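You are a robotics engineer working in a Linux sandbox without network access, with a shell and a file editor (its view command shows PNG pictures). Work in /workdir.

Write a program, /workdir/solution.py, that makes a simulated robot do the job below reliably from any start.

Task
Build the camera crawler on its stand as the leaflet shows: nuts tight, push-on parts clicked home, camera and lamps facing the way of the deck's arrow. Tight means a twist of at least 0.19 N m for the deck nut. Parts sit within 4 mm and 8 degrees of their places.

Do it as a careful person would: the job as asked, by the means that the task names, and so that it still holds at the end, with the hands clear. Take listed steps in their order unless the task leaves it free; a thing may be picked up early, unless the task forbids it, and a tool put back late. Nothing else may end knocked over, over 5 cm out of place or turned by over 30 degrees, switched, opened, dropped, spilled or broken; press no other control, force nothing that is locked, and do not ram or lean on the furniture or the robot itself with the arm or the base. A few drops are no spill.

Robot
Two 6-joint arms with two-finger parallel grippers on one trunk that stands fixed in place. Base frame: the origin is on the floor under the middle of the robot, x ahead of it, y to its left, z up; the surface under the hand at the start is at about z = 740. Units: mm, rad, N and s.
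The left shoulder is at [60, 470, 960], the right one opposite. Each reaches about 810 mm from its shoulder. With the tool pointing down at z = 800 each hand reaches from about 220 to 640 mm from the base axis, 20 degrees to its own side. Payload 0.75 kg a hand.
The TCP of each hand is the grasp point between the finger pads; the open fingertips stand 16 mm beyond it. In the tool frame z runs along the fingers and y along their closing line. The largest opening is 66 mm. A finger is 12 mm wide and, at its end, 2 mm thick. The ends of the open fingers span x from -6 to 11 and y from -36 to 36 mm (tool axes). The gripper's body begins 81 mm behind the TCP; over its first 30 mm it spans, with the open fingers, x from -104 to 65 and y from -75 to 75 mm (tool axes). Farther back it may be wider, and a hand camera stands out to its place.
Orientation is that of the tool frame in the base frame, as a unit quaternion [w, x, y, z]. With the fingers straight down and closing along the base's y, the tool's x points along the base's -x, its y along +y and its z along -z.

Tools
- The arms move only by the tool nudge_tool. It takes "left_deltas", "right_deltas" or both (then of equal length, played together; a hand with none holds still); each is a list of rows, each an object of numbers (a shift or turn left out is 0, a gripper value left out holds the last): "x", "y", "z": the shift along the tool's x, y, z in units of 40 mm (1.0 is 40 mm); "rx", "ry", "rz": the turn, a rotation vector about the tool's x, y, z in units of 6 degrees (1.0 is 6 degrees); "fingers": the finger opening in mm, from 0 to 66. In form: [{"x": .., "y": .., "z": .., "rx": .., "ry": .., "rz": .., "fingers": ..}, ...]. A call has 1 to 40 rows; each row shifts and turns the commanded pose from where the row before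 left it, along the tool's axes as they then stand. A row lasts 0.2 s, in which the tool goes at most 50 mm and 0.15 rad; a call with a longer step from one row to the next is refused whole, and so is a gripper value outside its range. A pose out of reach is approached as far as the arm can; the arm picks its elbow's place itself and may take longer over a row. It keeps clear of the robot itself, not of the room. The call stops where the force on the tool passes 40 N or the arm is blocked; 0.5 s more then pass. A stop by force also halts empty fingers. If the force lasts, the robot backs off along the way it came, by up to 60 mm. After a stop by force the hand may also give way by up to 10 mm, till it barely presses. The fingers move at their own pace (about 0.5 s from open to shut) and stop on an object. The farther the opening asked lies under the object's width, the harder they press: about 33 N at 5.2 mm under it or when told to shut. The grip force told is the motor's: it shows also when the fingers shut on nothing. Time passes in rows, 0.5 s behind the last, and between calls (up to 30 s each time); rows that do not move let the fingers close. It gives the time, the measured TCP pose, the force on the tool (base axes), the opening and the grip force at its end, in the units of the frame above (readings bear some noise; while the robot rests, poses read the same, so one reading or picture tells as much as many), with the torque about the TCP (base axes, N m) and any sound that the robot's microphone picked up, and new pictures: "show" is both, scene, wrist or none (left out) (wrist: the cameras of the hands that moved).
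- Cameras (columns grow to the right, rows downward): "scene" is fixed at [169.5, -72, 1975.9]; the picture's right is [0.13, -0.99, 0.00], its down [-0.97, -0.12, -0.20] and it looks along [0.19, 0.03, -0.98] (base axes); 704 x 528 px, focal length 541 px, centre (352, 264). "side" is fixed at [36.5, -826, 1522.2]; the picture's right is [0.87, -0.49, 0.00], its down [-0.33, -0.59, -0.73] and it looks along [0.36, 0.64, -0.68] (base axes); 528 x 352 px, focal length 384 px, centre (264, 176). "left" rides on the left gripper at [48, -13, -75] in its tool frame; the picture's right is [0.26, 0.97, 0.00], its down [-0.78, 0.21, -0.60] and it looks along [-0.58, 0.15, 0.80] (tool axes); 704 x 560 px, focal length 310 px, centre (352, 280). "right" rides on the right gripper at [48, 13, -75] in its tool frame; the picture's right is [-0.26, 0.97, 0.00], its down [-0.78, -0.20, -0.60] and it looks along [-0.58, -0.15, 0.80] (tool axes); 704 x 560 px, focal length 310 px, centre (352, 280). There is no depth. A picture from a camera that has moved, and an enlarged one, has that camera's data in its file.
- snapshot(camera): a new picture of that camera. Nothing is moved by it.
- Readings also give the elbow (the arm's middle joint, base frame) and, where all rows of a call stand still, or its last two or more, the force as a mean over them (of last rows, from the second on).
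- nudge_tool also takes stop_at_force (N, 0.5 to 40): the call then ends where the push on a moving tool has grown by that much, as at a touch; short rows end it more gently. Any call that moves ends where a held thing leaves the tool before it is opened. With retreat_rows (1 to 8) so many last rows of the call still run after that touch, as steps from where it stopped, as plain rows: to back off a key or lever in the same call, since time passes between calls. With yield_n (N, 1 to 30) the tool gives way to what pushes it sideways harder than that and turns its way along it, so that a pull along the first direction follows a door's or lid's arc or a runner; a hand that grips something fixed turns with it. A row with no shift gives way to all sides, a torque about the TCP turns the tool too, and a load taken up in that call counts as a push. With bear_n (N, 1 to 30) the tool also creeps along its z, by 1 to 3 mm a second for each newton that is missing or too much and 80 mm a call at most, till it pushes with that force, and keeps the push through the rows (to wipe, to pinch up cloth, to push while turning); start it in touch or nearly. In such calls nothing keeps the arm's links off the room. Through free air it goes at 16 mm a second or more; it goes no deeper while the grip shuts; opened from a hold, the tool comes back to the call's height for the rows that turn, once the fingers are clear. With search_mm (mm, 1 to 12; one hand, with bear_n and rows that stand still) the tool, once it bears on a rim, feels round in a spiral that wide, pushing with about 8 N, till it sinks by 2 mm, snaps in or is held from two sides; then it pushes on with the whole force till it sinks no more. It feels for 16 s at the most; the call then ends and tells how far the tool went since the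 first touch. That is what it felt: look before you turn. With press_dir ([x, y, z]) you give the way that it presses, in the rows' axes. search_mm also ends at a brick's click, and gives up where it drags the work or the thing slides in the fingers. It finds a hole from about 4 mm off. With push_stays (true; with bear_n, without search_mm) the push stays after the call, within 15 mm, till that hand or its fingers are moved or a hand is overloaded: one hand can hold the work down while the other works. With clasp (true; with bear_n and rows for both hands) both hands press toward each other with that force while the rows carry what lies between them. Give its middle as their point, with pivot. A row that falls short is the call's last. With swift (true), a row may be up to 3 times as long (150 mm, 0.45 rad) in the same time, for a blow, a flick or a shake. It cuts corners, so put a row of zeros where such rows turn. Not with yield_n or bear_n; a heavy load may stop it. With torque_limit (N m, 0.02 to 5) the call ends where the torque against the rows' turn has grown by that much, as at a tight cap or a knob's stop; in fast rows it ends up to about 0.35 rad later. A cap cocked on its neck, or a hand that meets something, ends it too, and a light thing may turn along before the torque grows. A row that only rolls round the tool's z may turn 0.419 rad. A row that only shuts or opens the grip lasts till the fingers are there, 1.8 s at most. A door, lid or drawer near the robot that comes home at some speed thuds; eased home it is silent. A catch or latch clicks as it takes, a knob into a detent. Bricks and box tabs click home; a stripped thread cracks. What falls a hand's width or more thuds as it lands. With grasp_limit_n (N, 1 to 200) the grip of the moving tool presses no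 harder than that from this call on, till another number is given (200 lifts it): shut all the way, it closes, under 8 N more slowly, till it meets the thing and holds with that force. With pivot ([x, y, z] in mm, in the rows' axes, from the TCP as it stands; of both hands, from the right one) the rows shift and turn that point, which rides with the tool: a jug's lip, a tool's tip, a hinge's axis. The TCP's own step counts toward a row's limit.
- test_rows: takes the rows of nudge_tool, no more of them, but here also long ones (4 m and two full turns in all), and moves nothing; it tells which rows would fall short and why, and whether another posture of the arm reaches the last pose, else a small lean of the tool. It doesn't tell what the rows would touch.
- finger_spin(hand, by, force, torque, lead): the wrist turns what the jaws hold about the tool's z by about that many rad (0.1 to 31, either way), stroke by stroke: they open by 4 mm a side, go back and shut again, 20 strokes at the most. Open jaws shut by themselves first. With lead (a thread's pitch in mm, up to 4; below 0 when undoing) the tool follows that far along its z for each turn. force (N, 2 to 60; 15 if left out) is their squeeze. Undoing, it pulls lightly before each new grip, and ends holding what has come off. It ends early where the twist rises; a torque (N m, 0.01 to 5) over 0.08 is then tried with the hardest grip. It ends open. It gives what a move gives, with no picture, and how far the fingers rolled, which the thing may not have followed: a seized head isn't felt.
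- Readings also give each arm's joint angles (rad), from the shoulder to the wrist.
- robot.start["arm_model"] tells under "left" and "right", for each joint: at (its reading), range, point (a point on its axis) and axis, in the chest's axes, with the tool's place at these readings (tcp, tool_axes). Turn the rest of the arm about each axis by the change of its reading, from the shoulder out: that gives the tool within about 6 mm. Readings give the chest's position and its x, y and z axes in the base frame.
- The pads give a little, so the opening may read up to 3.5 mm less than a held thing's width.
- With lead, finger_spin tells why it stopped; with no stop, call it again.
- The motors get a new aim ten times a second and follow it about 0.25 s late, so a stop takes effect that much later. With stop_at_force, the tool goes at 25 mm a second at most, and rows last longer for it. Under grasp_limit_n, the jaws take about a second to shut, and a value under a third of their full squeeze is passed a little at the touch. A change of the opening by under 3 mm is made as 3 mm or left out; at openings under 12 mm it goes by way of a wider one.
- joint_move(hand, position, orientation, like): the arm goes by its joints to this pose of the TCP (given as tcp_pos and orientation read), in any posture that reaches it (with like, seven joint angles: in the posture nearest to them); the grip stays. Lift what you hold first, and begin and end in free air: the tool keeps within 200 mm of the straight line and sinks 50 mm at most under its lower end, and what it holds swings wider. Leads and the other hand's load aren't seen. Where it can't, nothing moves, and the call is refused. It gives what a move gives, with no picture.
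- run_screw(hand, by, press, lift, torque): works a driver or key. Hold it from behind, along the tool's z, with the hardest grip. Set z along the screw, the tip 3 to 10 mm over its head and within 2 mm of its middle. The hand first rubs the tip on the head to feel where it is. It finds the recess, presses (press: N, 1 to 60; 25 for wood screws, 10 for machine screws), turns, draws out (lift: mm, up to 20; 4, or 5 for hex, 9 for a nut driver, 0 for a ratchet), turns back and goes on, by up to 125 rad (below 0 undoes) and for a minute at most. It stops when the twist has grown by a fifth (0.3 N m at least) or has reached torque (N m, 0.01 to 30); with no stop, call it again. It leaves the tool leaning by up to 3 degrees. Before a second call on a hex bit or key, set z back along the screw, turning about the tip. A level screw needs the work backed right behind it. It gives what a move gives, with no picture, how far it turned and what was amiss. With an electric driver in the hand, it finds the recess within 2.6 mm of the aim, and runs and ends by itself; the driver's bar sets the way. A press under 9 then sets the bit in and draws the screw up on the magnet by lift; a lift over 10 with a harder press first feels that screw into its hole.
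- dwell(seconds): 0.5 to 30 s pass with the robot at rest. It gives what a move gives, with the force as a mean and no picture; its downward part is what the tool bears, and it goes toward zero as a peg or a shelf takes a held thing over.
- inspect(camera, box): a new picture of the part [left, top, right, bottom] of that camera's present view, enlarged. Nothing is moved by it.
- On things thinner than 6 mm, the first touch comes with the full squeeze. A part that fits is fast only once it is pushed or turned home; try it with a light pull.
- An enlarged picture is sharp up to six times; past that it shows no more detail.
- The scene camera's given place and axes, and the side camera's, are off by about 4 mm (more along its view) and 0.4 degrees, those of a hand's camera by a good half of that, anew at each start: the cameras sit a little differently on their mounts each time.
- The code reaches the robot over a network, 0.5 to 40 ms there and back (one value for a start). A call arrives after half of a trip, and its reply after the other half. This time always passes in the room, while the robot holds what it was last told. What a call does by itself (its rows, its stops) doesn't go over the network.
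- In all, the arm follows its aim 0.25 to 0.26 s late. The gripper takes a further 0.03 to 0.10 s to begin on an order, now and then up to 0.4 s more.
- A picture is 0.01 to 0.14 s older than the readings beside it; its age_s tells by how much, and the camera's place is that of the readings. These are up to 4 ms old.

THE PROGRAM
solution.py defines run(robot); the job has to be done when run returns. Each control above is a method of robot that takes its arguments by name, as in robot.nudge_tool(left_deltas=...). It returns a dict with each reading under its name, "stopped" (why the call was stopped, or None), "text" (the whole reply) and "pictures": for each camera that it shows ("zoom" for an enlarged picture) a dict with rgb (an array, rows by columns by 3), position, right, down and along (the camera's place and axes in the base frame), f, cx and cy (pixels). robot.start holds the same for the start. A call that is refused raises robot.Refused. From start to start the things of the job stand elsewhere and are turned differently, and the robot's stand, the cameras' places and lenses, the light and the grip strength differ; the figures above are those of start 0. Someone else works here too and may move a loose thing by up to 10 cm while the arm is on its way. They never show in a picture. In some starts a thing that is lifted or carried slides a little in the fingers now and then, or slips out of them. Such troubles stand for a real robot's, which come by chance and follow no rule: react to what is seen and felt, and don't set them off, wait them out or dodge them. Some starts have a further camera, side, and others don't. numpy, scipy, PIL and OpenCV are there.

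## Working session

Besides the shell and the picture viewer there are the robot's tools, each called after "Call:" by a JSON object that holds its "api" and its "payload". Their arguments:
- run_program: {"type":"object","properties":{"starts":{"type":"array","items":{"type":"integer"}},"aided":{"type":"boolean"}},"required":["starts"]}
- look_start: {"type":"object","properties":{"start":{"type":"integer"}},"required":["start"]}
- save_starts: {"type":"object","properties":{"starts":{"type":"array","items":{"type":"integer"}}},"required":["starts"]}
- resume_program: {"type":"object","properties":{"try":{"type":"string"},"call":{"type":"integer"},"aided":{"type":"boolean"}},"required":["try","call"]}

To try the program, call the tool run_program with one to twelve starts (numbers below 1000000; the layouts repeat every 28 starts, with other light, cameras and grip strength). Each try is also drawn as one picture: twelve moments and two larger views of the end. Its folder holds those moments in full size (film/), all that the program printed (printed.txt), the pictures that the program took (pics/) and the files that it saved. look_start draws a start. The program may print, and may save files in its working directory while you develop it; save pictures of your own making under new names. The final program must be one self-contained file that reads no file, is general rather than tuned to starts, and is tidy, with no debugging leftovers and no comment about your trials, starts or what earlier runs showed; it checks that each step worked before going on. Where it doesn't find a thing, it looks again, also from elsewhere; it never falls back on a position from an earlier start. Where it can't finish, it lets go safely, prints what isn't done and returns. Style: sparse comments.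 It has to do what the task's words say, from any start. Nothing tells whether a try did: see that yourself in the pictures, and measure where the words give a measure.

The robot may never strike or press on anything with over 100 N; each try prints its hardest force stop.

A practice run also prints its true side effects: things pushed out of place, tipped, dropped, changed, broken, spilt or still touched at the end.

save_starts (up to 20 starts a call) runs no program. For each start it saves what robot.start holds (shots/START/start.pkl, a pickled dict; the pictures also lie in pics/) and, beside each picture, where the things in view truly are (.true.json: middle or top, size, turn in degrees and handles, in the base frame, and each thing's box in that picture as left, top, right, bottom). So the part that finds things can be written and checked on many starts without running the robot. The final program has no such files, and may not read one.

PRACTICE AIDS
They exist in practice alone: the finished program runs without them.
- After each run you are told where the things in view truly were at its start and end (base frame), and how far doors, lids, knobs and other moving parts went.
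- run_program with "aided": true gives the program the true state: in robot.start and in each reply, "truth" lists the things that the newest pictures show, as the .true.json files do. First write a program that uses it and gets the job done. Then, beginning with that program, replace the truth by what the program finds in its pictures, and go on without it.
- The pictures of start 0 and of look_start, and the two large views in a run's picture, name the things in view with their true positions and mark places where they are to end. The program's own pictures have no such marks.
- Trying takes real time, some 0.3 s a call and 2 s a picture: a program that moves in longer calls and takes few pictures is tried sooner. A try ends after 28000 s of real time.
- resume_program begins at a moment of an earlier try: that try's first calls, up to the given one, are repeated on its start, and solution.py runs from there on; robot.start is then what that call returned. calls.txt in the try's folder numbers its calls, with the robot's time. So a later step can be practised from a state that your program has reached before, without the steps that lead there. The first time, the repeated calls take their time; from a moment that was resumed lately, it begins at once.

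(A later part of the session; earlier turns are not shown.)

```bash
cd /workdir/dev; cat p3_kin.py; cat p5_arm.py
```

```text
# ---------------------------------------------------------------- kinematics

SIDES = {"left": 1, "right": -1}
UPPER, ELBOW_BEND, FOREARM, HAND = 305.85, 0.19595, 300.0, 199.7
LOWEST = np.array([-3.05, -1.81, 0.035, -3.05, -1.83, -3.05])
HIGHEST = np.array([3.05, 1.22, 3.1, 3.05, 2.19, 3.05])


def shoulder(side):
    return np.array([60.0, 470.0 * SIDES[side], 960.0])


def chain(side, q):
    """The tool's pose and each joint's point and axis; all joints count as the right arm's do."""
    R1 = rot(EZ * q[0])
    elbow = shoulder(side) + R1 @ rot(EY * (q[1] + ELBOW_BEND))[:, 2] * UPPER
    R3 = R1 @ rot(EY * (q[1] + q[2]))
    wrist = elbow + R3[:, 2] * FOREARM
    R5 = R3 @ rot(EZ * q[3]) @ rot(EY * q[4])
    points = np.array([shoulder(side), shoulder(side), elbow, wrist, wrist, wrist])
    axes = np.array([EZ, R1[:, 1], R1[:, 1], R3[:, 2], R5[:, 1], R5[:, 2]])
    return frame(wrist + R5[:, 2] * HAND, R5 @ rot(EZ * q[5])), points, axes


def forward(side, q):
    return chain(side, q)[0]


def jacobian(side, q):
    T, points, axes = chain(side, q)
    return np.c_[np.cross(axes, T[:3, 3] - points), axes].T


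def inverse(side, T):
    """Joint angles, elbow up and wrist bent down, for one pose or a stack of them; nan out of reach."""
    w = T[..., :3, 3] - HAND * T[..., :3, 2] - shoulder(side)
    flat, d = np.hypot(w[..., 0], w[..., 1]), np.linalg.norm(w, axis=-1)
    c = (d ** 2 - UPPER ** 2 - FOREARM ** 2) / (2 * UPPER * FOREARM)
    bend = np.arccos(np.where(np.abs(c) < 1, c, np.nan))
    q0 = np.arctan2(w[..., 1], w[..., 0])
    q1 = np.arctan2(flat, w[..., 2]) - np.arctan2(FOREARM * np.sin(bend), UPPER + FOREARM * np.cos(bend)) - ELBOW_BEND
    q2 = bend + ELBOW_BEND
    s0, c0, s, c = np.sin(q0), np.cos(q0), np.sin(q1 + q2), np.cos(q1 + q2)
    back = np.stack([np.stack(r, -1) for r in ((c0 * c, s0 * c, -s), (-s0, c0, 0 * s), (c0 * s, s0 * s, c))], -2)
    W = back @ T[..., :3, :3]
    return np.stack([q0, q1, q2, np.arctan2(W[..., 1, 2], W[..., 0, 2]), np.arccos(np.clip(W[..., 2, 2], -1, 1)),
                     np.arctan2(W[..., 2, 1], -W[..., 2, 0])], -1)


def row_between(A, B):
    step = inv(A) @ B
    return dict(zip(("x", "y", "z", "rx", "ry", "rz"), map(float, np.r_[step[:3, 3] / 40, rotvec(step) / (6 * DEG)])))


# ---------------------------------------------------------------- the arms

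FRICTION = np.array([4.5, 13.5, 6.0, 3.0, 1.8, 5.0]) / 1000
STIFFNESS = np.array([75, 265, 200, 55, 100, 12]) * 1000.0
SLIP = np.array([1.6, 2.7, 3.0, 1.2, 1.8, 1.6]) / 1000
JOINT_SETS = np.array(list(itertools.product((0, 1), repeat=6)))
WIDEST = 66.0
BLADES = Shape([hull([(x, side * (33 + y), z) for xs, ys, z in (((-1.4, 8.8), (0, 0.8), 16.5), ((-20.4, 18.7), (5.3, 26), -36))
                      for x in xs for y in ys], BLACK) for side in BOTH], 1.0)
BLADES.edges = BLADES.edges[BLADES.edges[:, 2] > -25]


class Trouble(Exception):
    """A step did not go as planned."""


class Missing(Trouble):
    """A thing was looked for everywhere, in vain."""


@lru_cache
def finger_shape(opening):
    """What the fingers hide from their camera."""
    solids, y = [], opening / 2
    for s in BOTH:
        levels = (((-2.4, 9.8), (-0.5, 1.8), 17.5), ((-27, 23), (6, 29), -52))
        solids += [hull([(x, s * (y + t), z) for xs, ts, z in levels for x in xs for t in ts], FINGER),
                   rod((22, s * (y + 5), -48), (22, s * (y + 24), -48), 10.5, FINGER),
                   box((-24, 24), (s * (y + 6), s * (y + 28)), (-82, -52), FINGER)]
    return Shape(solids, 50)


def zoom_box(view, points):
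    """The smallest box of the picture's own shape that holds the points, as far as the picture does."""
    uv = np.clip(view.pixels(points), 0, view.size)
    half = view.size * np.clip((np.ptp(uv, axis=0) / view.size).max(), 1 / 6, 1) / 2
    middle = np.clip((uv.min(0) + uv.max(0)) / 2, half, view.size - half)
    return [float(x) for x in np.r_[middle - half, middle + half]]


class Arm:
    """Moves one arm in true joint angles, which are the readings plus offsets."""

    def __init__(self, robot, side):
        self.robot, self.side = robot, side
        self.lens = View.of(robot.start["pictures"][side])
        self.offsets, self.drift, self.gains = np.zeros(6), np.zeros(3), np.ones(3)
        self.load = self.hold = self.pick = self.plainness = self.snapped = None
        self.read(robot.start)
        self.mount = self.told_mount = frame((47.63, -12.65 * SIDES[side], -75), self.pose[:3, :3].T @ self.lens.T[:3, :3])
        self.drift = (self.lens.T @ inv(self.mount))[:3, 3] - self.pose[:3, 3]
        self.read(robot.start)
        self.aim = self.joints.copy()
        self.way, self.bias, self.sag = np.zeros((3, 6))
        self.opening, self.adrift = WIDEST, False

    def read(self, reply):
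        w, x, y, z = reply[self.side + "_orientation"]
        told = frame(reply[self.side + "_tcp_pos"] + self.drift, Rotation.from_quat([x, y, z, w]).as_matrix())
        joints = inverse(self.side, told)
        if np.isnan(joints).any():
            joints = np.delete(reply[self.side + "_joint angles"], 2) * np.where([1, 0, 0, 1, 0, 1], -SIDES[self.side], 1)
        self.joints, self.width, self.reply = joints, reply[self.side + "_grip_width"], reply
        self.force = np.array(reply[self.side + "_ft_force"])  #D
        self.snapped = self.snapped or "snap" in reply["text"].partition("heard:")[2].partition("\n")[0]

    @property
    def q(self):
        return self.joints + self.offsets

    @property
    def pose(self):
        return forward(self.side, self.q)

    @property
    def holding(self):
        return self.width > self.load.kind.widths[self.pick.grip] - 6

    def solve(self, T):
        """Joint angles for the pose, or for one a little nearer where it needs the arm's full stretch."""
        inward = unit(shoulder(self.side) - apply(T, -HAND * EZ))
        for mm in range(25):
            q = inverse(self.side, frame(mm * inward) @ T)
            if q[2] - self.offsets[2] - ELBOW_BEND > 0.16:
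                if abs(q[5] - self.q[5]) > 5 and abs(q[5]) > 3:
                    q[5] -= 2 * np.pi * np.sign(q[5])
                return q
        raise Trouble("a pose is out of reach")

    def rows_to(self, aim):
        aim = np.clip(aim, LOWEST, HIGHEST)
        for n in itertools.count(max(1, int(np.abs(aim - self.aim).max() / 0.14))):
            poses = [forward(self.side, q) for q in np.linspace(self.aim, aim, n + 1)]
            steps = np.array([gap(a, b) for a, b in zip(poses, poses[1:])])
            if np.linalg.norm(steps[:, :3], axis=1).max() < 42 and np.linalg.norm(steps[:, 3:], axis=1).max() < 0.14:
                self.aim = aim
                return [row_between(a, b) for a, b in zip(poses, poses[1:])]

    def send(self, rows, **options):
        while rows:
            self.read(self.robot.nudge_tool(**{self.side + "_deltas": rows[:40]}, **options))
            trace("nudge", self, len(rows), options)  #D
            rows = rows[40:]
            if self.reply["stopped"] or "out of reach" in self.reply["text"] or "search_mm" in options:
                self.aim, self.bias, self.adrift = self.joints + self.sag, self.sag, True
                if not options:
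                    raise Trouble(f"the {self.side} arm was stopped: {self.reply['stopped'] or 'out of reach'}")
                break

    def give(self, force, tip):
        """How far the joints give when the tip, a point in the tool's frame, pushes with that force."""
        return jacobian(self.side, self.q).T @ np.r_[force, np.cross(self.pose[:3, :3] @ tip, force)] / STIFFNESS

    def push(self, force, tip):
        ahead = self.give(-force * EZ, tip)
        self.send(self.rows_to(self.joints + self.bias + ahead + np.clip(ahead, -FRICTION, FRICTION)) + [{}] * 4)

    def press(self, most, tip, lowest):
        """Push down ever harder, till something snaps, the force is the most allowed or the tip has sunk to that height."""
        force, level = 5, apply(self.pose, tip)[2]
        for _ in range(16):
            self.push(force, tip)
            before, level = level, apply(self.pose, tip)[2]
            trace("say", "push", force, level - lowest, self.force, self.width)  #D
            if self.snapped or level < lowest or (force == most and before - level < 1):
                break
            force = min(force + 4 * (before - level < 1.5), most)
        self.follow([self.q], free=False)

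    def feel(self, force, search):
        """Feel round for a way down."""
        self.send([{}] * 5, bear_n=force, search_mm=search, press_dir=(-forward(self.side, self.aim)[2, :3]).tolist())

    def roll(self, by, **options):
        """Turn only the last joint; gives the twist against it."""
        self.send(self.rows_to(self.aim + by * np.eye(6)[5]) + [{}] * 3, **options)
        return -float(self.reply[self.side + "_wrist_torque"] @ self.pose[:3, 2])

    def anchor(self):
        """In free air, make the robot's commanded pose the one that is reckoned with here."""
        if self.adrift:
            aim, like = self.joints + self.sag, self.reply[self.side + "_joint angles"]
            T = forward(self.side, aim)
            x, y, z, w = Rotation.from_matrix(T[:3, :3]).as_quat().tolist()
            before = self.pose  #D
            self.read(self.robot.joint_move(hand=self.side, position=(T[:3, 3] - self.drift).tolist(),
                                            orientation=[w, x, y, z], like=list(like)))
            trace("say", "anchor", mmdeg(gap(before, self.pose)), (self.sag * 1e3).round())  #D
            self.aim, self.bias, self.adrift = aim, self.sag, False

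    def follow(self, path, free=True, opening=None):
        """Go through these joint angles, aiming ahead of each joint's friction; then ease off."""
        rows, last = [], self.q
        for q in path:
            way = np.sign(q - last) * (np.abs(q - last) > 1e-4)
            self.way = np.where(way != 0, way, self.way)
            rows += self.rows_to(q - self.offsets + self.bias + way * FRICTION)
            last = q
        rows += [{}, {}] + self.rows_to(q - self.offsets + self.bias)
        if opening is not None and opening != self.opening:
            self.opening = rows[0]["fingers"] = float(opening)
        self.send(rows)
        if free:
            self.bias = self.bias + 0.5 * (q - self.q)

    def line(self, T, **options):
        """Go straight to the pose."""
        start = self.pose
        step = gap(start, T)
        n = 1 + int(max(norm(step[:3]) / 25, norm(step[3:]) / 0.1))
        self.follow([self.solve(moved(start, step * (i + 1) / n)) for i in range(n)], **options)

    def miss(self, T):
        step = gap(self.pose, T)
        return max(norm(step[:3]), 60 * norm(step[3:]))

    def trim(self, T, tip=PAD, upward=0.3):
        """Make a small move toward the pose with only those joints that are worth moving; tells whether any were.
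        What counts is the place of the tip, a point in the tool's frame, and its height only by that share."""
        lever = np.eye(6)
        lever[:3, 3:] = -skew(self.pose[:3, :3] @ tip)
        weights = np.array([[1], [1], [upward], [50], [50], [50]]) * lever
        J, miss = weights @ jacobian(self.side, self.q), weights @ gap(self.pose, T)
        steps = np.linalg.pinv(J * JOINT_SETS[:, None], 1e-6) @ miss * JOINT_SETS
        slips = np.linalg.norm(J, axis=0) * SLIP * JOINT_SETS * np.where(steps * self.way > 0, 0.5, 1)
        step = steps[np.argmin(((steps @ J.T - miss) ** 2 + slips ** 2).sum(1))]
        if step.any():
            self.follow([self.q + step / 2, self.q + step])
        return bool(step.any())

    def reach(self, T, within=0.7, tries=4, tip=PAD, upward=0.3):
        """Go straight to the pose and correct what is left."""
        if self.miss(T) > 6:
            self.line(T)
        for _ in range(tries):
            off = (apply(T, tip) - apply(self.pose, tip)) * (1, 1, upward)
            trace("reach", off, gap(self.pose, T))  #D
            if max(norm(off), 40 * norm(gap(self.pose, T)[3:])) < within or not self.trim(T, tip, upward):
                break

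    def grip(self, opening):
        self.opening = float(opening)
        self.send([{"fingers": self.opening}])

    def camera(self, joints=None):
        return forward(self.side, (self.joints if joints is None else joints) + self.offsets) @ self.mount

    def picture(self, points=None):
        """A view from the hand, enlarged round the points, and the joint readings that go with it."""
        if points is None:
            picture = self.robot.snapshot(camera=self.side)["pictures"][self.side]
        else:
            whole = View(self.lens.rgb, self.lens.f, *self.lens.centre, self.camera())
            picture = self.robot.inspect(camera=self.side, box=zoom_box(whole, points))["pictures"]["zoom"]
        view = View.of(picture, self.gains)
        joints = inverse(self.side, view.T @ inv(self.told_mount))
        view.joints = self.joints if np.isnan(joints).any() else joints
        view.T = self.camera(view.joints)
        view.hand = view.T @ inv(self.mount)
        view.hidden = [(finger_shape(round(self.width)), view.hand)]
        return view

    def find_fingers(self, views):
        """Set the camera's mount by the open fingers in its views."""
        views = [View(v.rgb, v.f, *v.centre, self.told_mount) for v in views]
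        prior = spread(2, 0.25)
        starts = [seek(v, BLADES, np.eye(4), prior, (), 5, depths=(-2.5, 0, 2.5)) for v in views[:3]]
        found = fit(views, BLADES, np.eye(4), prior, spans=(4, 2), start=max(starts, key=lambda f: f.score).T)
        trace("fingers", self.side, found.score, gap(np.eye(4), found.T))  #D
        if found.score > 0.3:
            self.mount = inv(found.T) @ self.told_mount


Sighting = namedtuple("Sighting", "arm joints thing seen info")


def sighting(arm, view, thing, found, prior):
    """What a fit tells of the thing's pose before the camera, apart from the prior and with the slop of the arm."""
    back = np.kron(np.eye(2), view.T[:3, :3].T)
    doubt = np.linalg.inv(found.info - 0.9 * prior) + np.linalg.inv(spread(*((0.5, 0.15) if arm else (1.0, 0.5))))
    return Sighting(arm, view.joints if arm else view.T, thing, inv(view.T) @ found.T,
                    np.linalg.cholesky(np.linalg.inv(back @ doubt @ back.T)).T)


def calibrate(arms, sightings, flat):
    """Solve for joint offsets, camera mounts, the scene camera's error and the poses of the things seen."""
    things = list(dict.fromkeys(s.thing for s in sightings))
    sizes = np.concatenate([np.r_[[0.03] * 6, [0.3] * 3, [0.3 * DEG] * 3]] * 2 + [[4, 4, 7, 0.007, 0.007, 0.007]] +
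                           [[20, 20, 0.2, 0.001, 0.001, 0.2] if t in flat else [20, 20, 10, 0.2, 0.2, 0.2] for t in things])

    def unpack(x):
        x = (x * sizes).reshape(-1, 6)
        mounts = [moved(shift(z=10), x[2 * i + 1]) @ shift(z=-10) @ arm.mount for i, arm in enumerate(arms)]
        return (x[0], x[2]), mounts, moved(np.eye(4), x[4]), [moved(t.T, step) for t, step in zip(things, x[5:])]

    def misses(x):
        offsets, mounts, scene, poses = unpack(x)
        out = []
        for s in sightings:
            i = arms.index(s.arm) if s.arm else None
            eye = forward(s.arm.side, s.joints + offsets[i]) @ mounts[i] if s.arm else s.joints @ scene
            out.append(s.info @ gap(s.seen, inv(eye) @ poses[things.index(s.thing)]))
        return np.r_[np.ravel(out), x]

    result = least_squares(misses, np.zeros(len(sizes)), loss="soft_l1", f_scale=1.5, max_nfev=25, ftol=1e-4)
    offsets, mounts, scene, poses = unpack(result.x)
    trace("calibrate", np.abs(result.fun[:6 * len(sightings)]).reshape(-1, 6).max(1), (result.x * sizes)[:30].reshape(-1, 6) * [1e3, 1e3, 1e3, 1e3, 1e3, 1e3])  #D
    for arm, offset, mount in zip(arms, offsets, mounts):
        arm.offsets, arm.mount = offset, mount
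    for thing, T in zip(things, poses):
        thing.T = T
    return scene
```

```bash
cd /workdir/dev; cat p7_plan.py
```

```text
# ---------------------------------------------------------------- planning

RELAY = 7.0
SWING = 95.0
TABS = np.array([(i * 44, j * 32.4, 54.4) for i, j in grid(BOTH, BOTH)])
SKEWS = (0, -15, 15, -30, 30)
HELD_ABOVE = {BUMPER: 14.0, NUT: 6.0}


class Seat(Thing):
    """A part in its place on the crawler; depth is how far it goes into what takes it."""

    def __init__(self, step, kind, base, place, depth):
        super().__init__(kind, base.T @ place)
        self.on_stand = place if base.on_stand is None else base.on_stand @ place
        self.step, self.base, self.depth = step, base, depth
        self.push_on, self.filled, self.fast, self.done = 6 < step < 10, False, False, False

    @property
    def entry(self):
        return self.T @ shift(z=HELD_ABOVE.get(self.kind, 0))


def seats_on(stand):
    chassis = Seat(2, CHASSIS, stand, shift(z=46), 10)
    deck = Seat(5, DECK, chassis, shift(z=43.8), 17.5)
    return [chassis,
            *(Seat(3, WHEEL, chassis, shift(i * 78, j * 25, 24) @ turn(EZ, 90 - 90 * j), 16) for i in BOTH for j in BOTH),
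            Seat(4, BATTERY, chassis, shift(z=27.5), 12),
            *(Seat(4, BUMPER, chassis, shift(i * 113, 0, 10), 15.5) for i in BOTH),
            deck,
            *(Seat(6, NUT, deck, shift(i * 50, 0, 4), 13.5) for i in BOTH),
            Seat(7, RECEIVER, deck, shift(-83, 0, 16), 6),
            Seat(7, CAMERA, deck, shift(z=4), 18),
            *(Seat(8, LAMP, deck, shift(82, j * 30, 4), 11) for j in BOTH),
            *(Seat(9, ANTENNA, deck, shift(-86, j * 38, 4), 11.5) for j in BOTH),
            *(Seat(10, BAR, deck, shift(0, j * 40, 4), 11.2) for j in BOTH)]


def block_points(xs, ys, zs, pitch):
    axes = [np.linspace(a, b, 2 + int(abs(b - a) / pitch)) for a, b in (xs, ys, zs)]
    points = np.array(list(itertools.product(*axes)))
    return points[((points == points.min(0)) | (points == points.max(0))).any(1)]


BLOCKS = (((-28, 28), (-76, 76), (-112, -81)), ((28, 66), (-30, 30), (-115, -62)),
          ((-106, -55), (-26, 26), (-153, -92)), ((-40, 40), (-40, 40), (-235, -112)))
BODY = np.vstack([block_points(*block, pitch) for block, pitch in zip(BLOCKS, (14, 14, 14, 22))])
BODY_CORNERS = np.vstack([block_points(*block, 55) for block in BLOCKS])


@lru_cache
def finger_points(opening):
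    points = []
    for back in (0, 3, 6, 10, 14, 19, 25, 32, 40, 50, 60, 72, 84, 96):
        xs = np.linspace(max(-1.6 - 0.37 * back, -27), min(9 + 0.2 * back, 23) + 10 * (55 < back < 75), 4 + back // 14)
        ys = np.linspace(min(0.09 * back, 5), min(1.6 + 0.47 * back, 28), 2 + back // 25)
        points += [(x, s * (opening / 2 + y), 16.5 - back) for x in xs for y in ys for s in BOTH]
    return np.array(points)


def spread_out(poses, points):
    return points @ np.swapaxes(poses[..., :3, :3], -1, -2) + poses[..., None, :3, 3]


def crowding(terrain, tools, opening):
    """The cost of how near the gripper comes to the terrain in these poses; infinite where it does more than brush it."""
    fingers, body = spread_out(tools, finger_points(round(opening))), spread_out(tools, BODY)
    least = terrain.room(fingers, 1)
    cost = np.where((least > -0.6) & (terrain.room(body, 9) > 4), 6.0 * (least < 1.2), np.inf)
    return cost + 2.0 * (terrain.room(fingers, 3) < 1.2) + 0.6 * (terrain.room(fingers, 6) < 1.2) + (terrain.room(body, 18) < 12)


def strain(arm, tools, lift=0.0):
    """The cost of the arm's posture for these poses; infinite where it can't take them, or can't rise so far from them."""
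    q = inverse(arm.side, tools) - arm.offsets
    bend, wrist = q[..., 2] - ELBOW_BEND, q[..., 4]
    tilt = np.arccos(np.clip(-tools[..., 2, 2], -1, 1))
    cost = 2.2 * tilt ** 2 + 30 * np.maximum(0.6 - bend, 0) ** 2 + 25 * np.maximum(0.6 - wrist, 0) ** 2 + 0.02 * q[..., 5] ** 2
    able = (bend > 0.3) & (bend < 2.45) & (wrist > 0.3) & (wrist < 2.05) & (np.abs(q[..., 3]) < 2) & (np.abs(q[..., 5]) < 2.92)
    if lift:
        q = inverse(arm.side, shift(z=lift) @ tools) - arm.offsets
        able &= (q[..., 2] - ELBOW_BEND > 0.22) & (q[..., 4] > 0.22) & (np.abs(q[..., 5]) < 3)
    return np.where(able, cost, np.inf)


def raised(arm, T, height):
    """The pose lifted, and drawn in or stood up as far as the arm then needs."""
    T = shift(z=height) @ T
    out = unit((T[:3, 3] - shoulder(arm.side)) * (1, 1, 0))
    for _ in range(60):
        q = inverse(arm.side, T) - arm.offsets
        if not q[2] - ELBOW_BEND > 0.28:
            T = frame(-4 * out) @ T
        elif q[4] < 0.28 or abs(q[3]) > 2.1:
            T = moved(T, np.r_[0, 0, 0, np.cross(EZ, out) * 0.04])
        else:
            break
    return T


@lru_cache(maxsize=None)
def clears(kind, hold, opening, up):
    """Whether the open gripper, at this pose on the thing, clears the thing itself, also on its way up."""
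    points = apply(np.reshape(hold, (4, 4)), np.vstack([finger_points(opening), BODY]))
    points = np.vstack([points + h * unit(up) for h in ((0, 8, 18, 30, 50) if any(up) else (0,))])
    points = points[np.linalg.norm(points - kind.shape.middle, axis=1) < kind.shape.reach + 3]
    return bool(len(points) == 0 or kind.shape.distance(points).min() > 0.9)


@lru_cache
def sound_grips(kind):
    return np.array([clears(kind, tuple(T.ravel()), round(width + 3), (0, 0, 0)) for T, width in zip(kind.grips, kind.widths)])


def way_up(tool):
    """The way out of a grip: upward, square to the closing line."""
    return unit(EZ - tool[2, 1] * tool[:3, 1])


def grips_at(kind, places, skews=(0,)):
    """For each way to hold a thing at these places from above: the place, the grip, the thing's pose, the tool's and a cost.
    Skewed fingers turn the thing as they shut."""
    parts = (np.array(places).reshape(-1, 1, 4, 4) @ kind.twins).reshape(-1, 4, 4)
    rise = np.einsum("pi,gij->pgj", parts[:, 2, :3], kind.grips[:, :3, :3])
    p, g = np.nonzero((rise[..., 2] < 0.1) & (np.abs(rise[..., 1]) < 0.62) & sound_grips(kind))
    p, g, skew = np.repeat(p, len(skews)), np.repeat(g, len(skews)), np.tile(skews, len(p))
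    tools = parts[p] @ kind.grips[g] @ frame(PAD)
    tools[:, :3, :3] = Rotation.from_rotvec(np.outer(skew * DEG, EZ)).as_matrix() @ tools[:, :3, :3]
    tools = tools @ frame(-PAD)
    corners = np.array([(x, y, z) for xs, ys, z in (((-1.6, 9), (-12, 12), 16.5), ((-28, 66), (-30, 30), -62),
                                                    ((-106, 28), (-30, 30), -92)) for x, y in grid(xs, ys)])
    k = (tools[:, 2, :3] @ corners.T + tools[:, 2, 3:]).min(1, initial=1e9) > TABLE + 1.5
    costs = 6 * tools[:, 2, 1] ** 2 + kind.grip_costs[g] + (skew / 14) ** 2
    return p[k] // len(kind.twins), g[k], parts[p[k]], tools[k], costs[k]


def access(terrain, kind, grip, part, tool, letting_go=False):
    """The cost of getting the open gripper to that grip or away from it, and the opening to do it with."""
    hold, up = tuple((inv(part) @ tool).round(2).ravel()), tuple(np.round(4 * way_up(tool) @ part[:3, :3]))
    poses, best = np.array([tool, frame(30 * way_up(tool)) @ tool]), (np.inf, WIDEST)
    for spare, cost in ((14, 0), (24, 0.1), (7, 0.7), (3.4, 1.5))[:3 + letting_go]:
        opening = round(min(WIDEST, kind.widths[grip] + spare))
        if cost < best[0]:
            cost += crowding(terrain, poses, opening).max()
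            if cost < best[0] and clears(kind, hold, opening, up):
                best = cost, opening
    return best


Option = namedtuple("Option", "arm grip hold part tool")


class Options:
    """The ways in which the arms could hold a thing at some places, with costs that are checked when needed."""

    def __init__(self, arms, kind, places, terrain, seated=False, skews=(0,)):
        self.arms, self.kind, self.terrain, self.seated = arms, kind, terrain, seated
        place, grip, part, tool, costs = grips_at(kind, places, skews)
        costs = np.array([strain(arm, tool, 30) for arm in arms]) + costs
        k = np.flatnonzero(np.isfinite(costs).any(0))
        costs[:, k[terrain.room(spread_out(tool[k], BODY_CORNERS), 9) <= 4]] = np.inf
        self.arm, k = np.nonzero(np.isfinite(costs))
        self.place, self.grip, self.part, self.tool = place[k], grip[k], part[k], tool[k]
        self.cost, self.checked = costs[self.arm, k], np.zeros(len(k), bool)
        self.hold = self.arm * len(kind.grips) + self.grip

    def check(self, i):
        """Add the cost of crowding to that option, once; tells whether it rose."""
        if self.checked[i]:
            return False
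        extra = access(self.terrain, self.kind, self.grip[i], self.part[i], self.tool[i], self.seated)[0]
        self.cost[i] += extra
        self.checked[i] = True
        return extra > 0

    def least(self):
        while len(self.cost) and self.check(self.cost.argmin()):
            pass
        return self.cost.min(initial=np.inf)

    def by_hold(self):
        for i in np.flatnonzero(self.cost < self.least() + RELAY):
            self.check(i)
        return least_by(self.hold, len(self.arms) * len(self.kind.grips), self.cost)[0]

    def __getitem__(self, i):
        return Option(self.arms[self.arm[i]], self.grip[i], self.hold[i], self.part[i], self.tool[i])


def least_by(group, count, costs):
    """For each group its least cost and the index that has it."""
    best, which = np.full(count, np.inf), np.zeros(count, int)
    np.minimum.at(best, group, costs)
    k = np.flatnonzero(costs == best[group])
    which[group[k]] = k
    return best, which


Route = namedtuple("Route", "cost pick put relays")


def best_route(start, goal, last=None, earlier=None, relays=(0,)):
    """The cheapest chain of grips from start to goal, by way of so many places: the last, and earlier ones. Gives its first leg."""
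    holds = len(start.arms) * len(start.kind.grips)
    between = [None, last] + [earlier or last] * max(relays)
    relays = [n for n in relays if all(len(options.cost) for options in between[1:n + 1])]
    while len(start.cost) and relays:
        levels, rests = [least_by(goal.hold, holds, goal.cost)], [None]
        for way in between[1:max(relays) + 1]:
            rests.append(least_by(way.place, way.place.max() + 1, way.cost + levels[-1][0][way.hold]))
            levels.append(least_by(way.hold, holds, RELAY + way.cost + rests[-1][0][way.place]))
        totals = np.array([start.cost + levels[n][0][start.hold] for n in relays])
        n, i = np.unravel_index(totals.argmin(), totals.shape)
        if not np.isfinite(totals[n, i]):
            break
        links, hold = [(start, i)], start.hold[i]
        for level in range(relays[n], 0, -1):
            down = levels[level][1][hold]
            up = rests[level][1][between[level].place[down]]
            links += [(between[level], down), (between[level], up)]
            hold = between[level].hold[up]
        links.append((goal, levels[0][1][hold]))
        if not any([options.check(k) for options, k in links]):
            return Route(totals[n, i], start[i], links[1][0][links[1][1]], relays[n])
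    return None


def cost_of(route):
    return route.cost if route else 100.0


def free_places(arms, kind, terrain, ground, many=False):
    """Poses on clear, level ground in which a thing of that kind can be put down: some for both arms, some roomy for each."""
    def clearance(free):
        return 4 * cv2.distanceTransform(free.astype(np.uint8), cv2.DIST_L2, 5)

    radius = max(np.linalg.norm(apply(rest, kind.shape.skin)[:, :2], axis=1).max() for rest in kind.lays)
    heights, spots = cv2.dilate(terrain.heights, np.ones((3, 3)))[::4, ::4], []
    for level in (TABLE, TABLE + 9):
        flat, roomy = clearance((np.abs(heights - level) < 1) & ground[::4, ::4]), clearance(heights < level + 10)
        spots += [(*(AREA_LO + (4 * i, 4 * j)), level, flat[i, j], roomy[i, j]) for i, j in np.argwhere(flat > radius + 6)
                  if i % (3 - many) == j % (3 - many) == 0]
    if not spots:
        return []
    spots, picked = np.array(spots), []
    far = np.array([np.linalg.norm(spots[:, :2] - shoulder(arm.side)[:2], axis=1) for arm in arms])
    tight = 2 * np.maximum(radius + 20 - spots[:, 3], 0) + 2 * np.maximum(radius + 45 - spots[:, 4], 0)
    for cost, count in ((far.max(0), 7), *((np.abs(d - 450) + 0.1 * far.max(0) - np.minimum(spots[:, 4], 130), 4) for d in far)):
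        cost = cost + tight / (1 + 3 * many)
        for _ in range(count * (1 + 2 * many)):
            picked.append(spots[cost.argmin(), :3])
            cost[np.linalg.norm(spots[:, :2] - picked[-1][:2], axis=1) < 60 - 30 * many] += 1000
    ways = []
    for way in (S @ rest for rest in kind.lays for S in spins(30)):
        if not ways or np.abs((way @ kind.twins)[:, None, :3, :3] - np.array(ways)[:, :3, :3]).max((2, 3)).min() > 0.02:
            ways.append(way)
    return [frame(spot) @ way for spot in picked for way in ways]


def clear_path(arm, terrain, goal, opening):
    """Joint waypoints to the goal pose that keep the hand and its load off the terrain."""
    points = np.vstack([finger_points(round(max(opening, arm.width)))[::3], BODY])
    if arm.load:
        points = np.vstack([points, apply(arm.hold, arm.load.shape.skin[::3])])

    def room(a, b):
        n = 2 + int(np.abs((b - a) * (550, 500, 450, 250, 250, 120)).max() / 12)
        return terrain.room(spread_out(np.array([forward(arm.side, q) for q in np.linspace(a, b, n)]), points), 18).min()

    ends, best = ((arm.pose, arm.q), (goal, arm.solve(goal))), (-np.inf, None)
    for level in (0, 830, 870, 910, 950, 1000, 1060, 1130):
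        ups = [inverse(arm.side, raised(arm, T, level - T[2, 3])) if level > T[2, 3] + 8 else q for T, q in ends]
        if not np.isnan(ups).any():
            path = [up for up, (_, q) in zip(ups, ends) if up is not q] + [ends[1][1]]
            best = max(best, (room(*ups), path), key=lambda b: b[0])
            if best[0] > 22:
                break
    if best[0] < -5:
        raise Trouble("there is no clear path")
    return best[1]


def towed(T, tab, goals):
    """The stand's poses when that tab is drawn straight to each of the goals; it swings round like a trailer."""
    lever, ways = complex(*(T[:3, :3] @ tab)[:2]), (goals - apply(T, tab)[:2]) @ (1, 1j)
    before = np.angle(ways / lever)
    after = 2 * np.arctan(np.tan(before / 2) * np.exp(-abs(ways * lever) / (SWING ** 2 + abs(lever) ** 2)))
    poses = np.tile(T, (len(goals), 1, 1))
    poses[:, :3, :3] = Rotation.from_rotvec(np.outer(before - after, EZ)).as_matrix() @ T[:3, :3]
    poses[:, :2, 3] = goals - (poses[:, :3, :3] @ tab)[:, :2]
    return poses


def towing_way(T, tab, goal):
    start = apply(T, tab)[:2]
    return towed(T, tab, np.linspace(start, goal, 2 + int(norm(goal - start) / 20)))


def best_tow(arms, terrain, way, tab):
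    """The arm, the grip and the tool's poses that draw the stand farthest along that way; None if it can't be brought to its end."""
    best = (np.inf, None)
    for _, grip, pose, tool, cost in zip(*grips_at(STAND, way[:1])):
        path = way @ inv(way[0]) @ tool
        for arm in arms if norm(apply(tool, PAD) - apply(way[0], tab)) < 5 else ():
            out = (path[:, :2, 3] - shoulder(arm.side)[:2]) @ (1, 1j)
            costs = cost + strain(arm, path, 25) + 3 * ((out / (out[-1] - out[0] + 1e-6)).imag * abs(out[-1] - out[0]) * abs(out) / 580 ** 2) ** 2
            costs[1:][np.abs(np.diff(inverse(arm.side, path)[:, 5])) > 1] = np.inf
            if np.isfinite(costs[:2]).all():
                costs += access(terrain, STAND, grip, pose, tool)[0] + crowding(terrain, path, STAND.widths[grip] + 12)
                n = np.isfinite(np.cumsum(costs)).sum()
                if n >= min(4, len(way)):
                    best = min(best, (costs[:n].mean() + 20 * (1 - n / len(way)) + 5 * (n < len(way)), (arm, grip, path[:n])),
                               key=lambda b: b[0])
    done = best[1] and len(best[1][2])
    return best[1] if done and (done == len(way) or best_tow(arms, terrain, way[done - 1:], tab)) else None


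def within(poses, points, xs, ys):
    """For each pose, whether any of the points lies over the rectangle of these half sizes round it."""
    local = (points[:, :2] - poses[:, None, :2, 3]) @ poses[:, :2, :2]
    return (np.abs(local) < (xs, ys)).all(-1).any(-1)


def good_stations(bench):
    """Poses of the stand in which the arms can build the crawler with little handling, the best first, each with the tow that gets it there."""
    arms, stand, terrain = bench.arms, bench.stand, bench.terrain_of_fixtures()
    goals = np.array(grid(range(250, 640, 18), range(-320, 400, 18)), float)
    stations = np.concatenate([[stand.T], *(towed(stand.T, tab, goals) for tab in TABS)])
    tabs = np.r_[TABS[:1], np.repeat(TABS, len(goals), 0)]
    foot = spread_out(stations, np.array([(x, y, 0) for x, y in grid(np.linspace(-85, 85, 9), (-48, 0, 48))]))
    free = (terrain.under(foot, 12) < TABLE + 1).all(1) & lookup(cv2.erode(bench.ground, np.ones((41, 41))), foot).all(1)
    free &= stations[:, 0, 3] - np.abs(stations[:, 0, :2]) @ (125, 70) > TRUNK_FRONT + 30
    free[0] = True
    stations, tabs = stations[free], tabs[free]
    ways = stations[:, :3, 3] - stand.T[:3, 3]
    pushed = np.maximum(-(ways * (tabs @ stand.T[:3, :3].T)).sum(1), 0) / 55
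    costs = np.tile(np.r_[0, 4 + 4 * bench.tows + np.linalg.norm(ways[1:], axis=1) / 100 + pushed[1:] / 25], 2)
    stations, tabs = np.r_[stations, stations @ turn(EZ, 180)], np.r_[tabs, tabs]
    picks = {}
    for part in bench.parts:
        pick = bench.ways_to_take(part, bench.things()).by_hold()
        spots = bench.places(part.kind, bench.things())
        again = np.minimum(least_by(spots.hold, len(pick), spots.cost)[0], 20)
        picks.setdefault(part.kind, []).append(np.minimum(pick, RELAY + again + min(pick.min(), 10)))
        outline_points = apply(part.T, part.shape.skin[::1 + len(part.shape.skin) // 40])
        costs += (0.8 * RELAY + 30 * (pick.min() > 10)) * within(stations, outline_points, 150, 105)
    model = Thing(STAND, shift(500, 0, TABLE))
    seats = seats_on(model)
    for n, seat in enumerate(seats):
        built = Terrain([model, *seats[:n]])
        _, grips, poses, tools, fixed = grips_at(seat.kind, [seat.entry])
        fixed += [access(built, seat.kind, *option, True)[0] if option[2][2, 2] < (-0.99 if seat.kind is NUT else -0.45) else np.inf
                  for option in zip(grips, poses, tools)]
        k, best = np.isfinite(fixed), np.full((len(picks.get(seat.kind, [0])), len(stations)), 100.0)
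        for arm, holds in zip(arms, np.split(np.array(picks.get(seat.kind, [np.zeros(2 * len(seat.kind.grips))])), 2, 1)):
            for tool, grip, cost in zip(inv(model.T) @ tools[k], grips[k], fixed[k]):
                best = np.minimum(best, strain(arm, stations @ tool, 30) + cost + holds[:, grip, None])
        costs += best.mean(0)
    rim = np.array([(x, y, 0) for x, y in grid(np.linspace(-85, 85, 18), (-48, 48))])
    offered = []
    for i in np.argsort(costs):
        if any(norm(gap(stations[i], T) * (1, 1, 1, 100, 100, 100)) < 35 for T in offered):
            continue
        way = towing_way(stand.T, tabs[i], apply(stations[i % (len(tabs) // 2)], tabs[i])[:2])
        stays = i % (len(tabs) // 2) == 0
        if stays or (terrain.under(spread_out(way[2:], rim), 4) < TABLE + 1).all() and best_tow(arms, terrain, way, tabs[i]):
            trace("station", stations[i], costs[i], costs.min())  #D
            offered.append(stations[i])
            yield stations[i], None if stays else (tabs[i], apply(way[-1], tabs[i])[:2])


class Bench:
    """What stands where on the table, and the ways to get each part to its seat."""

    def __init__(self, arms):
        self.arms, self.loose, self.seats, self.station, self.tow, self.ground = arms, [], [], None, None, None
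        self.tows = 0
        self.shunned = {kind: np.zeros(len(arms) * len(kind.grips)) for kind in KINDS}

    @property
    def stand(self):
        return next(t for t in self.loose if t.kind is STAND)

    @property
    def parts(self):
        return [t for t in self.loose if t.kind not in (*FIXTURES, STAND)]

    def things(self, *but):
        return [t for t in self.loose + [s for s in self.seats if s.filled] if t not in but]

    def terrain_of_fixtures(self):
        return Terrain([t for t in self.loose if t.kind in FIXTURES])

    def missing(self, kind):
        return kind.count - sum(t.kind is kind for t in self.things())

    def empty_seats(self, kind):
        return [s for s in self.seats if s.kind is kind and not s.filled]

    def plan_for(self, T):
        self.station = Thing(STAND, T)
        self.seats = seats_on(self.station)

    def move_crawler(self, T):
        self.stand.T = self.station.T = T
        for seat in self.seats:
            seat.T = T @ seat.on_stand

    def stand_way(self):
        return towing_way(self.stand.T, *self.tow) if self.tow else self.stand.T[None]

    def at_step(self, step):
        """What will stand on the table when that step begins."""
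        gone = {STAND} | {s.kind for s in self.seats if s.step < step}
        return [t for t in self.loose if t.kind not in gone] + [self.station] + [s for s in self.seats if s.filled or s.step < step]

    def ways_to_take(self, part, things):
        terrain = Terrain([t for t in things if t is not part])
        options = Options(self.arms, part.kind, [part.T], terrain)
        if options.least() > 2.5 and part.kind not in (NUT, ANTENNA, BAR):
            options = Options(self.arms, part.kind, [part.T], terrain, skews=SKEWS)
        options.cost += self.shunned[part.kind][options.hold]
        return options

    def places(self, kind, things, away_from=None, many=False):
        terrain, ground = Terrain(things), self.ground.copy()
        if away_from:
            cv2.circle(ground, (away_from.middle[:2] - AREA_LO).astype(int)[::-1].tolist(), 230, 0, -1)
        return Options(self.arms, kind, free_places(self.arms, kind, terrain, ground, many), terrain)

    def goal(self, seats):
        return Options(self.arms, seats[0].kind, [s.entry for s in seats], Terrain(self.at_step(seats[0].step)), True)

    def routes(self, parts, seats, things):
        """For each of the parts the best way to each of the seats, with these things standing round."""
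        goals, between, table = [self.goal([seat]) for seat in seats], None, []
        for part in parts:
            start = self.ways_to_take(part, things)
            table.append([best_route(start, goal) for goal in goals])
            for n, goal in enumerate(goals):
                if cost_of(table[-1][n]) > RELAY + 1:
                    between = between or self.places(part.kind, [t for t in things if [t] != parts])
                    table[-1][n] = best_route(start, goal, between, relays=range(5))
                if table[-1][n] is None and len(parts) == len(seats) == 1:
                    table[-1][n] = best_route(start, goal, self.places(part.kind, [t for t in things if t is not part], many=True), relays=range(5))
        return table

    def pairs(self, kind, things):
        """Which loose part of that kind goes on which empty seat, and its route; the easiest first."""
        parts, seats = [t for t in self.parts if t.kind is kind], self.empty_seats(kind)
        table = self.routes(parts, seats, things)
        chosen = zip(*linear_sum_assignment(np.reshape([cost_of(r) for row in table for r in row], (len(parts), len(seats)))))
        return sorted(((parts[i], seats[j], table[i][j]) for i, j in chosen), key=lambda pair: cost_of(pair[2]))

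    def way_aside(self, part, seats, away_from=None):
        """The route by which the part can be laid ready for one of the seats, clear of the crawler and of the stand's way."""
        now = self.things(part)
        later = now + [Thing(STAND, T) for T in self.stand_way()] + [self.station] + [s for s in self.seats if s.step <= seats[0].step]
        start, places = self.ways_to_take(part, now), self.places(part.kind, later, away_from)
        route = best_route(start, self.goal(seats), places, self.places(part.kind, now), range(1, 6))
        if route is None and self.in_the_way(part, 0):
            route = best_route(start, places)
        return route

    def blockers(self, part):
        """The few loose parts that keep the hands from a good grip on this one."""
        def cost(without):
            return self.ways_to_take(part, self.things(*without)).least()

        near = [t for t in self.parts if t is not part and norm(t.middle - part.middle) < 330]
        enough = cost(near) + 6
        if cost(()) <= enough:
            return []
        for thing in sorted(near, key=lambda t: (t.kind not in (ANTENNA, BAR), -norm(t.middle - part.middle))):
            if cost([t for t in near if t is not thing]) <= enough:
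                near.remove(thing)
        return near

    def in_the_way(self, part, step):
        """Whether the stand, or the crawler up to that step, would meet the part."""
        way, points = self.stand_way(), apply(part.T, part.shape.skin)
        return bool(len(way) > 2 and within(way, points, 99, 62).any() or within(way[-1:], points, 100, 60).any()
                    or step > 2 and (Terrain([s for s in self.seats if s.step <= step]).under(points, 12) > TABLE + 1).any())

    def forecast(self):
        """For each part the step, the seat and the route that it will have when its turn comes."""
        for kind, step in {s.kind: s.step for s in self.seats if not s.filled}.items():
            for pair in self.pairs(kind, self.at_step(step) + [s for s in self.seats if s.step == step > 2]):
                yield step, *pair

    def snags(self):
        """How many parts would have no way to their seats, even if laid ready beforehand."""
        def aside(part, seat):
            route = self.way_aside(part, [seat])
            return route and route.relays

        return sum(not (route and not self.in_the_way(part, step) or aside(part, seat))
                   for step, part, seat, route in self.forecast() if self.ways_to_take(part, self.things()).least() < np.inf)

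    def choose_station(self):
        tried = []
        for T, self.tow in itertools.islice(good_stations(self), 5):
            self.plan_for(T)
            tried.append((self.snags(), T, self.tow))
            if not tried[-1][0]:
                break
        trace("say", "snags", [t[0] for t in tried])  #D
        _, T, self.tow = min(tried, key=lambda t: t[0])
        self.plan_for(T)

    def misplaced(self):
        """The parts, with their seats, that are in the way or are better moved before the crawler takes up the room."""
        found = []
        for step, part, seat, route in self.forecast():
            if self.in_the_way(part, step):
                found.insert(0, (part, seat))
            elif route is None or route.cost > 2 * RELAY and cost_of(self.way_aside(part, [seat])) < route.cost - 3:
                found.append((part, seat))
        return found
```

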